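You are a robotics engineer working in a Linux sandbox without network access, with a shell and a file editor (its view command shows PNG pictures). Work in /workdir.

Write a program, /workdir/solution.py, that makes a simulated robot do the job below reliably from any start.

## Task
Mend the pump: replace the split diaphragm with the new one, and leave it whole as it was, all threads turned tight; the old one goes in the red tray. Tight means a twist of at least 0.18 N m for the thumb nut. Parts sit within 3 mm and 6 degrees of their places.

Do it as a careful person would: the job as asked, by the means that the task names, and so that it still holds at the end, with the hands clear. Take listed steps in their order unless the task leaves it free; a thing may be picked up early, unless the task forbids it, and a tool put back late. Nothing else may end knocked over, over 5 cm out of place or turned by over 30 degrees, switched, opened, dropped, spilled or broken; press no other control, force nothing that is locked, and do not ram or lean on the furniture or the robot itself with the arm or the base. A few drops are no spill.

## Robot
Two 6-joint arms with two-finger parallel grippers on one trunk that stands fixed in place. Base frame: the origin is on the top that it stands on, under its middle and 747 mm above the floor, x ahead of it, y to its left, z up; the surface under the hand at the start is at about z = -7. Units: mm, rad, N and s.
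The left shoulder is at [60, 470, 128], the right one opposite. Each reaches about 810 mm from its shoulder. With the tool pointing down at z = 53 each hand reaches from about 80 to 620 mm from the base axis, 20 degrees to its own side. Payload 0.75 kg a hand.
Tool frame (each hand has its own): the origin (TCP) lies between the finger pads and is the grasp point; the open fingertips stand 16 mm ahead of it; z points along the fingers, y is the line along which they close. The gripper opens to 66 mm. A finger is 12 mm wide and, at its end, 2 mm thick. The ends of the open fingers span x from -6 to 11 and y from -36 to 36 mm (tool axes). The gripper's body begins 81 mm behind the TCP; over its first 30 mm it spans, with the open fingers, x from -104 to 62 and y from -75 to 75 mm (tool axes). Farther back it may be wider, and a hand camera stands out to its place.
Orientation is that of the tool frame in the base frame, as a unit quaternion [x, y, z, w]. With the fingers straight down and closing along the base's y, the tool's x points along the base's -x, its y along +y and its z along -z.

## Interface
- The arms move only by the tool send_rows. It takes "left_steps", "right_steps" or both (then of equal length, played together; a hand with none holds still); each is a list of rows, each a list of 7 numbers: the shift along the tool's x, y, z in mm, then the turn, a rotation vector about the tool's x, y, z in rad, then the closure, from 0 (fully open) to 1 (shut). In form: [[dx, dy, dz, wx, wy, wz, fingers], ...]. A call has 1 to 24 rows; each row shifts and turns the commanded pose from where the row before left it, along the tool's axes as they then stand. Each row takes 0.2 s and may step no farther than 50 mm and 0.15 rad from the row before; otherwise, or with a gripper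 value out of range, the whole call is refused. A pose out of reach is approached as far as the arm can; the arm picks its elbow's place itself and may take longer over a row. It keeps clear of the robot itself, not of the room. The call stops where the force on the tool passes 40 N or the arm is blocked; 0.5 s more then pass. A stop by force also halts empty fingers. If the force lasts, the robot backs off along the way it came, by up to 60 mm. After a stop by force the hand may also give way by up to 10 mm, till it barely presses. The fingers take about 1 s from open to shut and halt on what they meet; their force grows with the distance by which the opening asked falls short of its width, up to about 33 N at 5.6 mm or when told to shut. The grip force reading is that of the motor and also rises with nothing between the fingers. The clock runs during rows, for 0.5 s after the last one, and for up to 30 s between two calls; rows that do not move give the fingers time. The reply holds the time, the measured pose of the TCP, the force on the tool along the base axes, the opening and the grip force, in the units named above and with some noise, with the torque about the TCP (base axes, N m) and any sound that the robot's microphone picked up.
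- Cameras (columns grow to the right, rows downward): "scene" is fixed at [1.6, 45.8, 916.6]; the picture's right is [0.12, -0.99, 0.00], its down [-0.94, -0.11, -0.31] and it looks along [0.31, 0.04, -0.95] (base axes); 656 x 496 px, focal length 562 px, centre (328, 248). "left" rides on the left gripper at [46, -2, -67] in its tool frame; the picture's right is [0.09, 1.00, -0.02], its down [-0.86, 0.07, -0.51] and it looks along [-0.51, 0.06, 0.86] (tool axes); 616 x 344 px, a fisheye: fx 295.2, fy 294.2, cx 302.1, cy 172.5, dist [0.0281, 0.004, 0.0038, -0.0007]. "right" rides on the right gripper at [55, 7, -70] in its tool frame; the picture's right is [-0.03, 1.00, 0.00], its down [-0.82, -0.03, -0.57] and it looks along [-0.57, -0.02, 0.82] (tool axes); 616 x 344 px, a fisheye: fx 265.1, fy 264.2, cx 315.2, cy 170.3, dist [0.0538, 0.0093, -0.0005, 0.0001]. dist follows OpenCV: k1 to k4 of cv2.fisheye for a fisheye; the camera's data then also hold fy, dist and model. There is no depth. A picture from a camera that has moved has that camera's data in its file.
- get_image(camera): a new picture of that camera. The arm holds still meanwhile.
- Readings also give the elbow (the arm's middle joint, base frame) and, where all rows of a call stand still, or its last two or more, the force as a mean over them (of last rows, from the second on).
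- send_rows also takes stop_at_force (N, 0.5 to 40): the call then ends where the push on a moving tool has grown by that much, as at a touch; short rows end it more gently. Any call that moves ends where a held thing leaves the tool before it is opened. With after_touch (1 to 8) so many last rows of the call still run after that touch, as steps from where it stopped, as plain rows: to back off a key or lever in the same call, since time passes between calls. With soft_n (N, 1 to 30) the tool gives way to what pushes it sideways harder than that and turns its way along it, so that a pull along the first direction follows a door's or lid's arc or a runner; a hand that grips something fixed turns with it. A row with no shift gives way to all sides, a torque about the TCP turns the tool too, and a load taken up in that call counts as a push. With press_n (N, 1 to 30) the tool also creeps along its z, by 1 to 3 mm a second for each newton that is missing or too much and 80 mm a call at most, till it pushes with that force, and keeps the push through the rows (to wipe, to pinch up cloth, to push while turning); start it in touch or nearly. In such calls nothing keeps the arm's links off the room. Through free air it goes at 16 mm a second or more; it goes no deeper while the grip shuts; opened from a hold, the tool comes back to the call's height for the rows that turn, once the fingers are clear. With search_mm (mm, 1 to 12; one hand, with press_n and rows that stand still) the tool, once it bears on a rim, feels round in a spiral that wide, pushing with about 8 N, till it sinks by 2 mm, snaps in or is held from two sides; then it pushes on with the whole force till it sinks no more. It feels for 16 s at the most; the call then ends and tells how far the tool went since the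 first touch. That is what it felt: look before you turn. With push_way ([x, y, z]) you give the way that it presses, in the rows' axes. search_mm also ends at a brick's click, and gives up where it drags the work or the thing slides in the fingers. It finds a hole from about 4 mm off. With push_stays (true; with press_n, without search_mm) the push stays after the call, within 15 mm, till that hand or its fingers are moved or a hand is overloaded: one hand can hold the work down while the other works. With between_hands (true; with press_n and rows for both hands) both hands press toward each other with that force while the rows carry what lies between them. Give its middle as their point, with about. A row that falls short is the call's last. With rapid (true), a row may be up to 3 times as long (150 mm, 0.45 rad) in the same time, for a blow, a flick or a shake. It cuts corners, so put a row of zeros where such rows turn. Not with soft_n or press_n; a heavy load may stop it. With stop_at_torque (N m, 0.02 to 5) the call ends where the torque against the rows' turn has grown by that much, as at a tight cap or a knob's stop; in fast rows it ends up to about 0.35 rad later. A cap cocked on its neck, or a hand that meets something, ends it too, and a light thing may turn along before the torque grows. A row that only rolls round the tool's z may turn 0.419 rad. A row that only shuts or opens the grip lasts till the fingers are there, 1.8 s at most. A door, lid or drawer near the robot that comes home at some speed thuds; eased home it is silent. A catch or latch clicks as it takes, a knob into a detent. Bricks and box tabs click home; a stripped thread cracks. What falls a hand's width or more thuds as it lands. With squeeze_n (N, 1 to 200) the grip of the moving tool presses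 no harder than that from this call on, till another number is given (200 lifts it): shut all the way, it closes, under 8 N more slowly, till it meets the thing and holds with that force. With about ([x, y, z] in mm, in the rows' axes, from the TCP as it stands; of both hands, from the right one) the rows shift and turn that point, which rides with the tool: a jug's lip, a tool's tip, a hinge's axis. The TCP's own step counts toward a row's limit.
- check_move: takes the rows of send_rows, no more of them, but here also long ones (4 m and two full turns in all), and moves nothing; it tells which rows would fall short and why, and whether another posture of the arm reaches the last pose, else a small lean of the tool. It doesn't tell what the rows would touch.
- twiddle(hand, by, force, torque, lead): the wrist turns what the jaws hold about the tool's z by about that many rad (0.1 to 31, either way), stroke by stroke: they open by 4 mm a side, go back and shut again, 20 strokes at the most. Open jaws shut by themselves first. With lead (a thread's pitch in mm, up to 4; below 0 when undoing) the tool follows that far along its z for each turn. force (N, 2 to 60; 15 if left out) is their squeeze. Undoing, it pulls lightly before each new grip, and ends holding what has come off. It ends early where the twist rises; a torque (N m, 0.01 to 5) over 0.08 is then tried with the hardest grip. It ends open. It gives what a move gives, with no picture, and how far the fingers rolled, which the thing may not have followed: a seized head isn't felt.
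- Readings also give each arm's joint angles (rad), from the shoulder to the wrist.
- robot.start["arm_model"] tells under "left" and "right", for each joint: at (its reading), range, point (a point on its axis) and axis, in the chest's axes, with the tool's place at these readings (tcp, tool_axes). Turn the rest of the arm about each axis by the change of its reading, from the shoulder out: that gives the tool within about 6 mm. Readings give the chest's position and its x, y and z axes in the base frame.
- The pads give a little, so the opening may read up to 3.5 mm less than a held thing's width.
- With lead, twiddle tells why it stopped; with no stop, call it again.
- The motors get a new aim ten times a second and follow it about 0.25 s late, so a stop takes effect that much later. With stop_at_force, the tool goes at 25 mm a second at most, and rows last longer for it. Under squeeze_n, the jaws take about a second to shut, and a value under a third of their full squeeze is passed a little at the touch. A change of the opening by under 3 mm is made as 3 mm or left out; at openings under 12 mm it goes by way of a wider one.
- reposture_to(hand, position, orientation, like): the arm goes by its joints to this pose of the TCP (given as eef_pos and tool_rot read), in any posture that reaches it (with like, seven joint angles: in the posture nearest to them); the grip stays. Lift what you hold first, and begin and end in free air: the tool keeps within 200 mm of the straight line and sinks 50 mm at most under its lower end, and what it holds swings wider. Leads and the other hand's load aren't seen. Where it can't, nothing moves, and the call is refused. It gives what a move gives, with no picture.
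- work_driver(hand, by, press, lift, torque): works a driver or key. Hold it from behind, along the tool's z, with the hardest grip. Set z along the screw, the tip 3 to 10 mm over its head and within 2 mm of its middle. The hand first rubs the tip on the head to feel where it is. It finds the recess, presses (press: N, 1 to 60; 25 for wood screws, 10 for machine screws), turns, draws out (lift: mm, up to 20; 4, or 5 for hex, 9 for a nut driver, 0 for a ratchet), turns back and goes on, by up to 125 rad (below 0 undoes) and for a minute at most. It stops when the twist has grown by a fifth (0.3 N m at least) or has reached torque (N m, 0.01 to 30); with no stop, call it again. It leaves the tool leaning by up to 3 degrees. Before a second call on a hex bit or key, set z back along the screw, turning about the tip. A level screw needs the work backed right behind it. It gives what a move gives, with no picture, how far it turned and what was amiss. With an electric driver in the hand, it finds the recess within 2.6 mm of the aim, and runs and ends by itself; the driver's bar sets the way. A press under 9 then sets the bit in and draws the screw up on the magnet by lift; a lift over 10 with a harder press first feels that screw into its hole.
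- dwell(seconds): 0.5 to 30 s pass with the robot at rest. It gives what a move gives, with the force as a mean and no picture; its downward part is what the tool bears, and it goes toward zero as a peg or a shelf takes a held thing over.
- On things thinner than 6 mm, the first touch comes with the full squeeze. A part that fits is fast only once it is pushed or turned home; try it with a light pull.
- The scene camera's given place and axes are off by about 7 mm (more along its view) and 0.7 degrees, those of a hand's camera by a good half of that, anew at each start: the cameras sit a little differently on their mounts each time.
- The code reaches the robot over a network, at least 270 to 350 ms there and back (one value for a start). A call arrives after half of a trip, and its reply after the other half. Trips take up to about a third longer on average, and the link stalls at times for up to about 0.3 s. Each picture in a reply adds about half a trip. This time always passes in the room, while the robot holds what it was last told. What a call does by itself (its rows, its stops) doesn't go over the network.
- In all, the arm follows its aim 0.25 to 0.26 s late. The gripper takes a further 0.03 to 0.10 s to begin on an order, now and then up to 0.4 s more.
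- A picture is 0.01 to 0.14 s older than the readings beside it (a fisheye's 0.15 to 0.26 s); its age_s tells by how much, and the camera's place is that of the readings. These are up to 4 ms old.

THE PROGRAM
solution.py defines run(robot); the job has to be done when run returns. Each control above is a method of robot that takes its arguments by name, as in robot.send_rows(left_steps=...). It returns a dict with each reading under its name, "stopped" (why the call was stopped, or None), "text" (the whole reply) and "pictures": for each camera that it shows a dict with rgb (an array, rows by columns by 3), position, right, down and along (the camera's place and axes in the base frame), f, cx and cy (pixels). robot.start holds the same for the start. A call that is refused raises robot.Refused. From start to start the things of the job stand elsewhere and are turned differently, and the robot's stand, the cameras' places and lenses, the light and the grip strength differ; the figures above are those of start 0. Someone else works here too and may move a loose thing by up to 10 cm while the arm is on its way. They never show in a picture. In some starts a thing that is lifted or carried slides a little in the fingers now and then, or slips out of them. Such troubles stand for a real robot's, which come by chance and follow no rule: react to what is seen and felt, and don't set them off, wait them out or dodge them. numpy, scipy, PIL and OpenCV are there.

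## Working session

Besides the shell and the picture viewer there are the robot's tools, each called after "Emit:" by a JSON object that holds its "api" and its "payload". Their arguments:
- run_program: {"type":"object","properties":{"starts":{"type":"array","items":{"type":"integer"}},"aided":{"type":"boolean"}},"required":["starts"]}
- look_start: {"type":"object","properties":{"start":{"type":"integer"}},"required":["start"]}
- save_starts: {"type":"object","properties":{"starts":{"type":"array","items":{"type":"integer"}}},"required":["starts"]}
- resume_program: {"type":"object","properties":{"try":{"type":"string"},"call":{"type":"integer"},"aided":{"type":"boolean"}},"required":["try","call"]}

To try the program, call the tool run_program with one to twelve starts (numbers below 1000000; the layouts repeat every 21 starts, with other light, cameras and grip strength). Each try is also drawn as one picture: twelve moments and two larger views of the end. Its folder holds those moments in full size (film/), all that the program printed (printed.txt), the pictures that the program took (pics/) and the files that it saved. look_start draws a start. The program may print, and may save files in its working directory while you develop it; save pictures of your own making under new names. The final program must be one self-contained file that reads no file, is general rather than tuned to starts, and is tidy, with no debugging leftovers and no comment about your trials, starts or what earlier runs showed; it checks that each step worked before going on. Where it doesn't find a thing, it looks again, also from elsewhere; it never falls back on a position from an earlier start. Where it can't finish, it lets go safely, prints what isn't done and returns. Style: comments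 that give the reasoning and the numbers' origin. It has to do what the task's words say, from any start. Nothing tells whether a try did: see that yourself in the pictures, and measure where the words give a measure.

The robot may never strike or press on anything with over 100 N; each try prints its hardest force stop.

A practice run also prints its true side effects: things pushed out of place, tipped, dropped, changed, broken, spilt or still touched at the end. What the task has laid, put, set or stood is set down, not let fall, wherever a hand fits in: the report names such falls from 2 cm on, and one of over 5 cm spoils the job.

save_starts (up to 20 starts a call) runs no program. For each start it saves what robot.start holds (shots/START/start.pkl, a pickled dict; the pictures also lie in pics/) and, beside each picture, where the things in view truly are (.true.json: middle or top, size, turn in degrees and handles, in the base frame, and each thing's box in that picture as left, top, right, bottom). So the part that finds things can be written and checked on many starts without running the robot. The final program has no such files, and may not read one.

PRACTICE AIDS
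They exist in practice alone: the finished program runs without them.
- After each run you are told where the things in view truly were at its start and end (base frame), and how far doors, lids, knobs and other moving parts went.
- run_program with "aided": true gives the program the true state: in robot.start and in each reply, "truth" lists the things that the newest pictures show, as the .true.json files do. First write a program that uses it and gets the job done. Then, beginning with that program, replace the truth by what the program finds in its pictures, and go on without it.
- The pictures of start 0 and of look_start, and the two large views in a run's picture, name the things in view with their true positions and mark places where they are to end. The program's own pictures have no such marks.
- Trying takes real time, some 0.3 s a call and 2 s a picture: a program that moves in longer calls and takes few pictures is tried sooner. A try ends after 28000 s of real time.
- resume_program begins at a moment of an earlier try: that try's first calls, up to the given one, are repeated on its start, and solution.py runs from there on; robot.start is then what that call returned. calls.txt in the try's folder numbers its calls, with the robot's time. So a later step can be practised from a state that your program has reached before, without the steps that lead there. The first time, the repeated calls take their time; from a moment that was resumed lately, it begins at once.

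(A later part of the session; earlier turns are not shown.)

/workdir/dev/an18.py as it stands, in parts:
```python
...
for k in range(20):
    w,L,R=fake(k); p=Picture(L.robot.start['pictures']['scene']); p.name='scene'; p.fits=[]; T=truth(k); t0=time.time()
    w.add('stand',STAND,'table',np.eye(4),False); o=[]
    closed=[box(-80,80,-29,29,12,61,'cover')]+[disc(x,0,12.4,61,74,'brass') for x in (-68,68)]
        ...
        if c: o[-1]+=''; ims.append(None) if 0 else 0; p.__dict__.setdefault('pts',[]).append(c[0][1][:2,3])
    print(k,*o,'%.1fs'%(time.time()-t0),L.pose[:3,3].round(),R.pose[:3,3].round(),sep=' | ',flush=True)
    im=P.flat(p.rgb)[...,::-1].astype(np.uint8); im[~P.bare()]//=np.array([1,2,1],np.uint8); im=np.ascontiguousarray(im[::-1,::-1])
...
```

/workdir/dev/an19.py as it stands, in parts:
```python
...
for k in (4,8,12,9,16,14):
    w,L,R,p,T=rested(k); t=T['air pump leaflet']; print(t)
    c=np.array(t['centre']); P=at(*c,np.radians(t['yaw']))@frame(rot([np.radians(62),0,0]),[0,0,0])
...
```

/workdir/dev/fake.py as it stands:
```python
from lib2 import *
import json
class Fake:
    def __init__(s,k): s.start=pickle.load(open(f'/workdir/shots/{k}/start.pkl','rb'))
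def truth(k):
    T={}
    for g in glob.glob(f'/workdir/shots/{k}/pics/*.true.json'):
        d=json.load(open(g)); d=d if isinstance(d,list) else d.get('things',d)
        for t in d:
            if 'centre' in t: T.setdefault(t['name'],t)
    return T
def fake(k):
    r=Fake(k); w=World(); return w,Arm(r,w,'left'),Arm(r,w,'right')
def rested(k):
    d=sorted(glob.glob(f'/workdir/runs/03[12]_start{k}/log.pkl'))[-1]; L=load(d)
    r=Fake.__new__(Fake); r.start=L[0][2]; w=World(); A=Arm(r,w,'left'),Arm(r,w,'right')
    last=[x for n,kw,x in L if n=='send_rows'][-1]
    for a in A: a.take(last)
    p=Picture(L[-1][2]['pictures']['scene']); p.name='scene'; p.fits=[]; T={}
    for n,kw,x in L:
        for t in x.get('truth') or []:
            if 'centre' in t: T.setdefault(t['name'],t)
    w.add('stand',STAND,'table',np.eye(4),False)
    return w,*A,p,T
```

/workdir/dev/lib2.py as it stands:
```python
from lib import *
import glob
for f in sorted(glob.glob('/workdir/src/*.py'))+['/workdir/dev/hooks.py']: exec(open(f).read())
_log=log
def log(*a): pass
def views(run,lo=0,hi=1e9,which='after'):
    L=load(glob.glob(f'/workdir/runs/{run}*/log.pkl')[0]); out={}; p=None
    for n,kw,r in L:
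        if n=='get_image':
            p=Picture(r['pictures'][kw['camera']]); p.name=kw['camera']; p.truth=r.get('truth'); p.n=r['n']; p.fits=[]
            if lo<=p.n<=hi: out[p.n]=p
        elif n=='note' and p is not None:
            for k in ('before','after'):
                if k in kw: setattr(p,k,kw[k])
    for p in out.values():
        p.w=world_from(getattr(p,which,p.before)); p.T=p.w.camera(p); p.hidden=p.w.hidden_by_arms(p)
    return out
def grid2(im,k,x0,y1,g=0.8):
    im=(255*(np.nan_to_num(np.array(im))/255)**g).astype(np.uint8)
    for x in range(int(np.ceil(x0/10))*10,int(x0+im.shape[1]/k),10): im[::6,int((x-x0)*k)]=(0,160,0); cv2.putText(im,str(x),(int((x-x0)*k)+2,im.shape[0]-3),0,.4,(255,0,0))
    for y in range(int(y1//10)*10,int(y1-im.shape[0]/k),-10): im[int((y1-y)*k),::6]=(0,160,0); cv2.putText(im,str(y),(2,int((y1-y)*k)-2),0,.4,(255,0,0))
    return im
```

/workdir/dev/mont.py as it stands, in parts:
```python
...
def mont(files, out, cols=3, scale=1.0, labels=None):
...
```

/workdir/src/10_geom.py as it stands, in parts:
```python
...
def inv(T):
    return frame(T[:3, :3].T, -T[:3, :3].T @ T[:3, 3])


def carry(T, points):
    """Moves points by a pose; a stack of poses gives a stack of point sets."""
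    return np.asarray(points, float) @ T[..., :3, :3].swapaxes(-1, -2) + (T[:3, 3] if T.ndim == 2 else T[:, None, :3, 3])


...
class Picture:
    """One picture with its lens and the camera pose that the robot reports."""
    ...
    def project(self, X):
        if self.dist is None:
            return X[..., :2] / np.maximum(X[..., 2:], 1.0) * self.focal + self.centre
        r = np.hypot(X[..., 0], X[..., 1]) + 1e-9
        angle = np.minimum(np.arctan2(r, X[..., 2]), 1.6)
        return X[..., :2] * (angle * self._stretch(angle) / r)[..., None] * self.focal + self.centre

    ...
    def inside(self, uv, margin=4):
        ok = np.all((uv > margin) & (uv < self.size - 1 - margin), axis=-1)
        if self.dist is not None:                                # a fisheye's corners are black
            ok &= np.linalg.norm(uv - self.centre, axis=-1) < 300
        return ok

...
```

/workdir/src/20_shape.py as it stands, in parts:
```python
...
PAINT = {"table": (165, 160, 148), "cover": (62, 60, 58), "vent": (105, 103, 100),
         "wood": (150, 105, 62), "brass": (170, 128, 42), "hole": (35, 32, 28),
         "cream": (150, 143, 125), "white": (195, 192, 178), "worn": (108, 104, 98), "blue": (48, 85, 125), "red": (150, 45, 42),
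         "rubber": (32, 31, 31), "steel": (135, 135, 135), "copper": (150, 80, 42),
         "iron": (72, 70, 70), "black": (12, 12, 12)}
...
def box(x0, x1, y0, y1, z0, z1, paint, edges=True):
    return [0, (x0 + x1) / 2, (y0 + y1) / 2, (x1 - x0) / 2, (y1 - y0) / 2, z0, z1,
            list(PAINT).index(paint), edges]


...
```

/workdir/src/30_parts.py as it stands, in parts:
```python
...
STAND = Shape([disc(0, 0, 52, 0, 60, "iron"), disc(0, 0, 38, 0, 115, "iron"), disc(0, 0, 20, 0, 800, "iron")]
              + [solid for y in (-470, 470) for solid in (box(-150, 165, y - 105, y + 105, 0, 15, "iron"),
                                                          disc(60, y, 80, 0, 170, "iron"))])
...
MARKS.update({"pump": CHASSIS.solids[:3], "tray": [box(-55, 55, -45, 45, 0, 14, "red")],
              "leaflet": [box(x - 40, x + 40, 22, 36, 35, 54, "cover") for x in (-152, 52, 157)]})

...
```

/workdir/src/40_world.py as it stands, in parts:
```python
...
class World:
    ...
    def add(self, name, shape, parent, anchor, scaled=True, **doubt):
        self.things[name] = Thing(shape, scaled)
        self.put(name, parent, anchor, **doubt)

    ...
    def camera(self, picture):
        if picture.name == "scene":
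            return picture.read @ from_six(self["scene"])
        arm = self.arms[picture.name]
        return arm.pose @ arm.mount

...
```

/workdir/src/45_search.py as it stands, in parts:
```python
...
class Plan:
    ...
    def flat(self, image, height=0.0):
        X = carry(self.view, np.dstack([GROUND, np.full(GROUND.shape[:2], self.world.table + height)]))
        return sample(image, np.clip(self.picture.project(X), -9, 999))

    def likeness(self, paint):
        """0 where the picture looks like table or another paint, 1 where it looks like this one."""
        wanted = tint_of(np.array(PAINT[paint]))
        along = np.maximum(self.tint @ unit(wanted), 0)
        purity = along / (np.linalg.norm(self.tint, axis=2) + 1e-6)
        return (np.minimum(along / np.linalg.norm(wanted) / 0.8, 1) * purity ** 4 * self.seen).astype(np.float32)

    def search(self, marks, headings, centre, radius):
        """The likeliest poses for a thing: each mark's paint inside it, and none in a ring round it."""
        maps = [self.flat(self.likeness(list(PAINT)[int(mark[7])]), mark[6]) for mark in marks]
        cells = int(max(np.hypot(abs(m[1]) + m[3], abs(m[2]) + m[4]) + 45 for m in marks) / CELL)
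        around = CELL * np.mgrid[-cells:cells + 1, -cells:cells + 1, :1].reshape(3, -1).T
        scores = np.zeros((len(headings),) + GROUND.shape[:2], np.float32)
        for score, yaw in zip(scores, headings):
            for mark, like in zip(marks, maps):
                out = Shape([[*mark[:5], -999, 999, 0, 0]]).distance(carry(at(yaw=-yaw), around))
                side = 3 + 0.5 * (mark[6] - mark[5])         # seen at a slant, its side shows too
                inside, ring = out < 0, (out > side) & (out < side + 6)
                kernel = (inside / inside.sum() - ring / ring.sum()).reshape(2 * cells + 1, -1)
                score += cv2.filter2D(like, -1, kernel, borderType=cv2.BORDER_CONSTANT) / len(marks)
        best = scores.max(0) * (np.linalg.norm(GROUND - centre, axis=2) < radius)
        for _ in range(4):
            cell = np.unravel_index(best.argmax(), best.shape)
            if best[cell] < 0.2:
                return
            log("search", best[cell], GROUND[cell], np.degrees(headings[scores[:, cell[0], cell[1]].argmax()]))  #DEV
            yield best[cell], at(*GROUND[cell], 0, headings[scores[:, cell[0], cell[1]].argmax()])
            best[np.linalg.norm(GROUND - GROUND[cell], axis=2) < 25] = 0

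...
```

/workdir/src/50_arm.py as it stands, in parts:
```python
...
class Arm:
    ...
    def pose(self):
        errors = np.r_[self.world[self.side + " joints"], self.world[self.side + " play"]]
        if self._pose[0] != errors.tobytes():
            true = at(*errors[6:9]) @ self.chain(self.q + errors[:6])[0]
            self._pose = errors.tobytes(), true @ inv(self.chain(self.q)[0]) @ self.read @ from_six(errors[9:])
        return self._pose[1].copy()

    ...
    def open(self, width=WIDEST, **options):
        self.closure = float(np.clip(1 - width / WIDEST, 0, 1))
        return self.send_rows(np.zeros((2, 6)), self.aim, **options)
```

View /workdir/view/a.jpg

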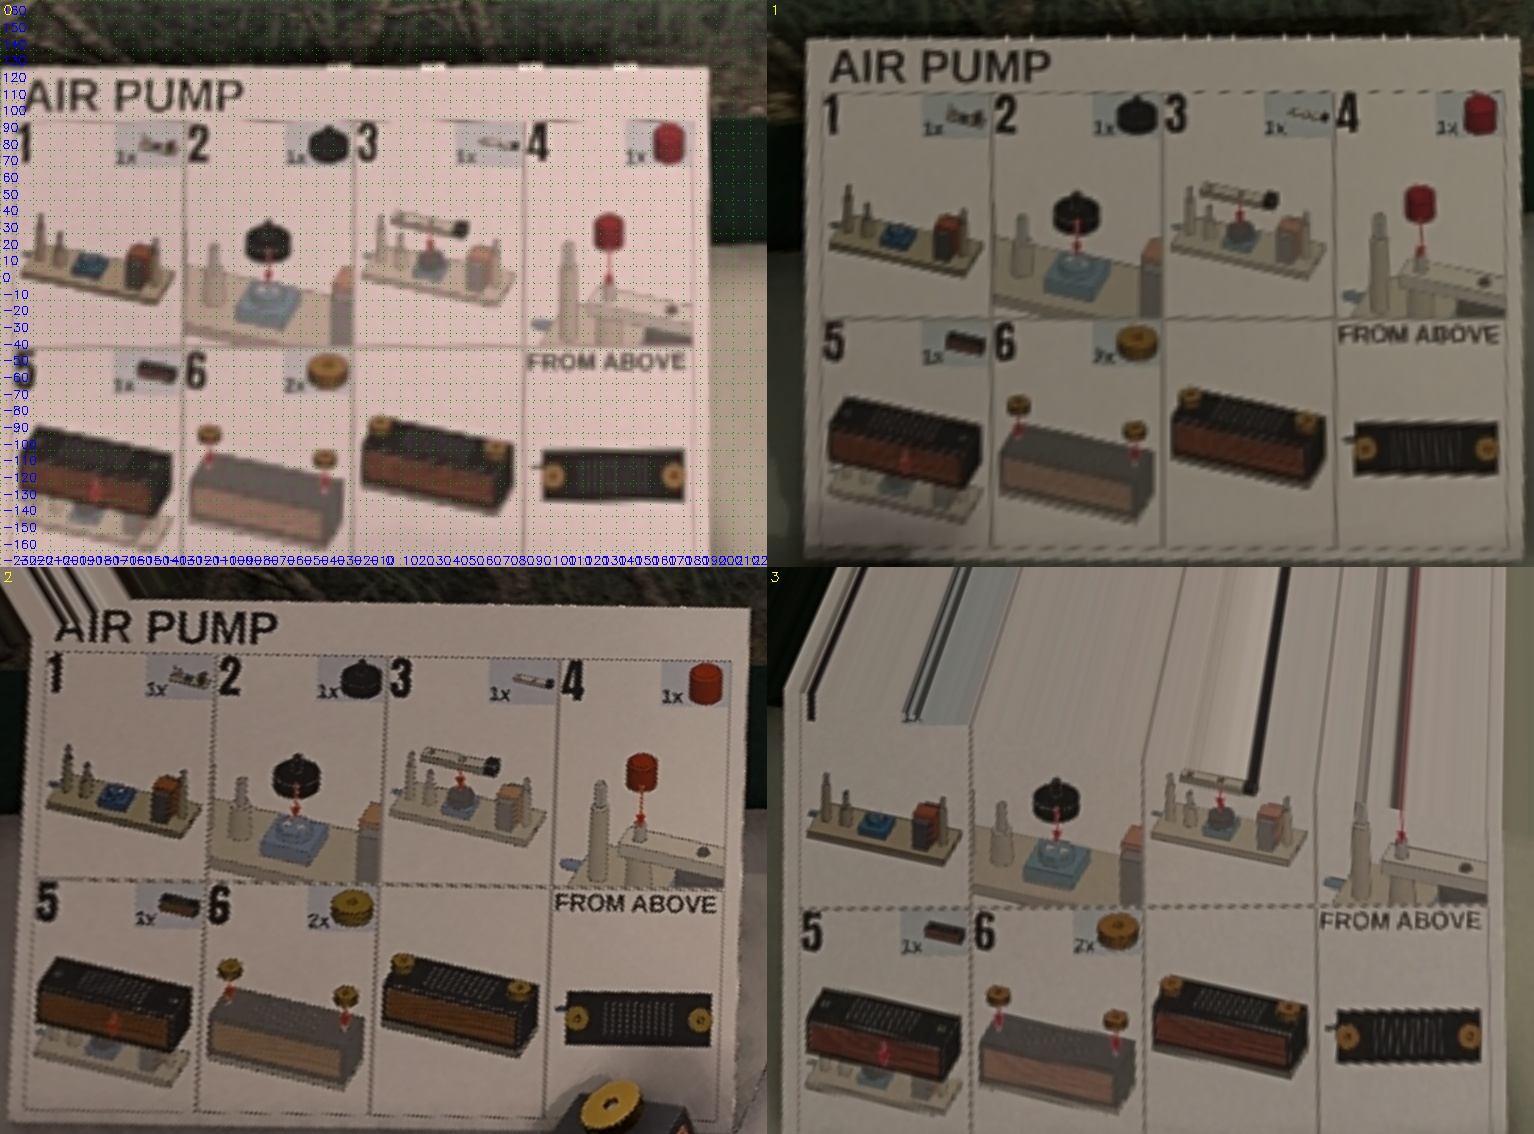

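```bash
cd /workdir && python3 - <<'E'
s=open('src/45_search.py').read()
s=s.replace('''        maps = [self.flat(self.likeness(list(PAINT)[int(mark[7])]), mark[6]) for mark in marks]
''','''        maps = [(self.flat(self.likeness(list(PAINT)[int(mark[7])]), mark[6]), self.flat(1 - self.seen, mark[6]))
                for mark in marks]
''')
s=s.replace('for mark, like in zip(marks, maps):','for mark, (like, unseen) in zip(marks, maps):')
s=s.replace('''                inside, ring = out < 0, (out > side) & (out < side + 6)
                kernel = (inside / inside.sum() - ring / ring.sum()).reshape(2 * cells + 1, -1)
                score += cv2.filter2D(like, -1, kernel, borderType=cv2.BORDER_CONSTANT) / len(marks)
''','''                for image, area in ((like, out < 0), (-like - 0.7 * unseen, (out > side) & (out < side + 6))):
                    score += cv2.filter2D(image, -1, area.reshape(2 * cells + 1, -1) / area.sum()) / len(marks)
''')
open('src/45_search.py','w').write(s)
s=open('src/30_parts.py').read()
s=s.replace('[box(x - 40, x + 40, 22, 36, 35, 54, "cover") for x in (-152, 52, 157)]','[box(x - 40, x + 40, 23, 41, 20, 61, "cover") for x in (-152, 48, 150)]')
open('src/30_parts.py','w').write(s)
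s=open('dev/an18.py').read()
s=s.replace("w,L,R=fake(k); p=Picture(L.robot.start['pictures']['scene']); p.name='scene'; p.fits=[]; T=truth(k);","w,L,R,p,T=rested(k);").replace("w.add('stand',STAND,'table',np.eye(4),False); ","").replace(",L.pose[:3,3].round(),R.pose[:3,3].round()","")
open('dev/an18.py','w').write(s)
E
cd dev && python3 an18.py
```

```text
0 | leaflet [0.54, 0.5, 0.46] [ -2. -13.] -1 | pump [0.62, 0.39, 0.37] [-6.  6.] -2 | tray [0.76, 0.47, 0.45] [-7.  3.] 0 | new [0.82, 0.56, 0.56] [-5.  1.] 0 | 3.5s
1 | leaflet [0.63, 0.54, 0.48] [ 13. -11.] -2 | pump [0.76, 0.46, 0.43] [5. 3.] 0 | tray [0.74, 0.5, 0.45] [5. 0.] -3 | new [0.68, 0.52, 0.43] [6. 3.] 0 | 3.5s
2 | leaflet [0.64, 0.48, 0.47] ? 0 | pump [0.51, 0.39, 0.29] ? 0 | tray [0.72, 0.48, 0.47] ? 0 | new [0.62, 0.51, 0.51] ? 0 | 3.5s
3 | leaflet [0.63, 0.54, 0.53] [-7. -9.] -0 | pump [0.63, 0.36, 0.29] [-10.   5.] 0 | tray [0.81, 0.52, 0.5] [-11.   6.] -5 | new [0.6, 0.47, 0.47] [196. 220.] 0 | 3.5s
4 | leaflet [0.71, 0.53, 0.53] [-1.  6.] 0 | pump [0.58, 0.42, 0.31] [-4. 16.] 1 | tray [0.76, 0.46, 0.46] [-2. 17.] -5 | new [0.66, 0.59, 0.54] [-10.  13.] 0 | 3.4s
5 | leaflet [0.51, 0.4, 0.39] [ 10. -14.] -3 | pump [0.57, 0.41, 0.35] [-3. -4.] -1 | tray [0.81, 0.51, 0.5] [-2. -5.] -1 | new [0.76, 0.51, 0.43] [1. 0.] 0 | 3.4s
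6 | leaflet [0.64, 0.53, 0.52] ? 0 | pump [0.59, 0.37, 0.34] ? 0 | tray [0.83, 0.58, 0.57] ? 0 | new [0.66, 0.56, 0.53] ? 0 | 3.6s
7 | leaflet [0.69, 0.53, 0.52] [20. -9.] -0 | pump [0.66, 0.38, 0.36] [15.  2.] -1 | tray [0.77, 0.47, 0.45] [17.  0.] -4 | new [0.81, 0.51, 0.44] [16.  2.] 0 | 3.6s
8 | leaflet [0.5, 0.44, 0.42] [ 14. -20.] -0 | pump [0.49, 0.42, 0.34] [  5. -13.] -1 | tray [0.25, 0.23, 0.2] ? 0 | new [0.67, 0.6, 0.51] [137. 272.] 0 | 3.5s
9 | leaflet [0.67, 0.53, 0.5] [ 6. -4.] 0 | pump [0.73, 0.46, 0.42] [-2.  5.] 0 | tray [0.75, 0.5, 0.46] [-1.  3.] 5 | new [0.8, 0.59, 0.49] [-1.  4.] 0 | 3.4s
10 | leaflet [0.67, 0.49, 0.49] ? 0 | pump [0.76, 0.44, 0.43] [-6. -7.] -1 | tray [0.87, 0.55, 0.54] ? 0 | new [0.81, 0.53, 0.49] [ -8. -10.] 0 | 3.3s
11 | leaflet [0.63, 0.53, 0.5] ? 0 | pump [0.44, 0.34, 0.31] ? 0 | tray [0.79, 0.49, 0.49] ? 0 | new [0.74, 0.61, 0.53] ? 0 | 3.5s
12 | leaflet [0.59, 0.52, 0.47] [19. -5.] -2 | pump [0.41, 0.37, 0.36] [-13. -27.] -25 | tray [0.82, 0.55, 0.53] [ 1. -8.] -6 | new [0.77, 0.61, 0.44] [9. 4.] 0 | 3.6s
13 | leaflet [0.66, 0.55, 0.5] [28. 17.] -0 | pump [0.83, 0.5, 0.41] [10. 18.] 0 | tray [0.82, 0.61, 0.59] [14. 13.] 0 | new [0.95, 0.54, 0.51] [18. 33.] 0 | 3.7s
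14 | leaflet [0.65, 0.54, 0.54] [25. 27.] -1 | pump [0.76, 0.5, 0.41] [10. 19.] -2 | tray [0.77, 0.56, 0.53] ? 0 | new [0.87, 0.59, 0.53] [11. 19.] 0 | 3.7s
15 | leaflet [0.55, 0.48, 0.42] ? 0 | pump [0.43, 0.36, 0.3] ? 0 | tray [0.74, 0.51, 0.47] ? 0 | new [0.62, 0.5, 0.39] ? 0 | 3.9s
16 | leaflet [0.61, 0.47, 0.45] [ 27. -17.] 1 | pump [0.65, 0.48, 0.39] [ 14. -11.] -1 | tray [0.57, 0.39, 0.35] [ 19. -14.] 4 | new [0.87, 0.47, 0.46] [ 9. -7.] 0 | 3.9s
17 | leaflet [0.64, 0.57, 0.53] [  7. -18.] -0 | pump [0.74, 0.48, 0.43] [ 3. -3.] 0 | tray [0.89, 0.54, 0.52] [ 6. -8.] 0 | new [0.67, 0.53, 0.52] [ 3. -4.] 0 | 4.1s
18 | leaflet [0.58, 0.45, 0.44] ? 0 | pump [0.26, 0.22, 0.21] ? 0 | tray [0.72, 0.48, 0.44] ? 0 | new [0.87, 0.5, 0.47] ? 0 | 4.0s
19 | leaflet [0.68, 0.57, 0.5] [ -3. -15.] -1 | pump [0.64, 0.4, 0.35] [-6. -2.] 0 | tray [0.94, 0.59, 0.57] ? 0 | new [0.66, 0.54, 0.53] [-8. -3.] 0 | 3.9s
```

View /workdir/view/a.jpg

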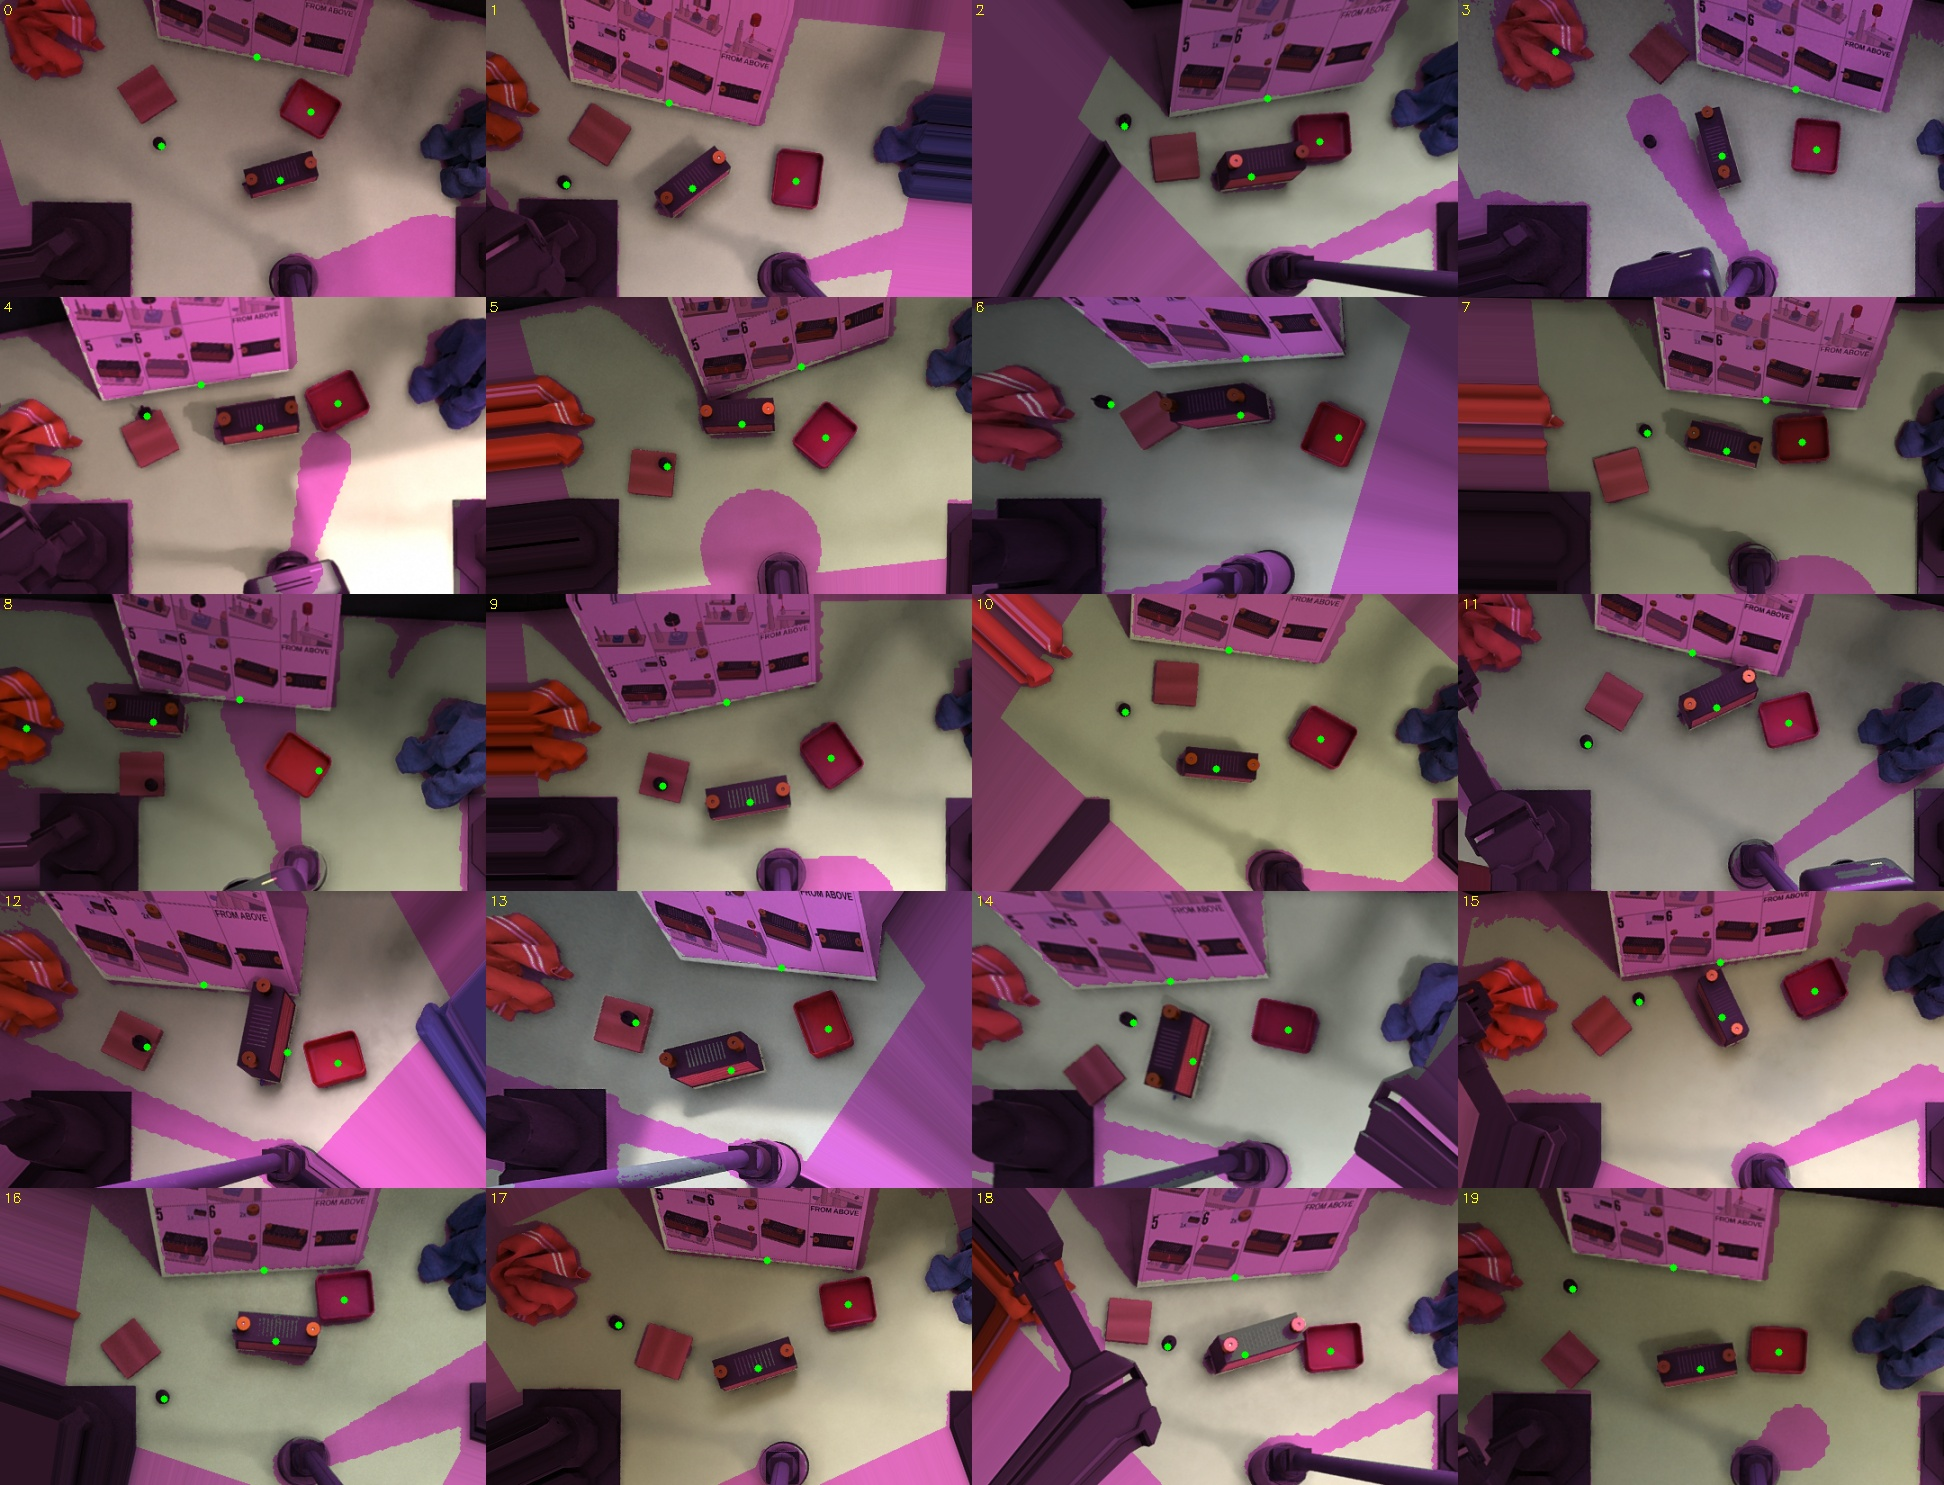

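```bash
cd /workdir/dev && cat > an20.py <<'E'
from fake import *
ims=[]
for k in (2,12,13,18,4,11):
    w,L,R,p,T=rested(k); im=p.rgb[...,::-1].astype(np.uint8).copy(); print(k,p.read[:3,3])
    for sl,c in ((0,(0,255,0)),(.1,(0,255,255)),(.2,(0,0,255)),(.3,(255,0,255))):
        z=np.arange(0,900,50.); X=carry(inv(w.camera(p)),np.c_[-sl*np.maximum(z-100,0),0*z,z])
        for u in p.project(X): cv2.circle(im,tuple(np.clip(u,-99,999).round().astype(int)),2,c,-1)
    ims.append(im)
mont(ims,'/workdir/view/a.jpg',3,.75)
E
python3 an20.py
```

```text
2 [-176.2  419.1  782.5]
12 [-133.9 -354.   745.2]
13 [-120.2 -446.6  702.1]
18 [-236.6  533.8 1047.4]
4 [-150.    36.9 1244. ]
11 [-146.1  203.2 1228.8]
```

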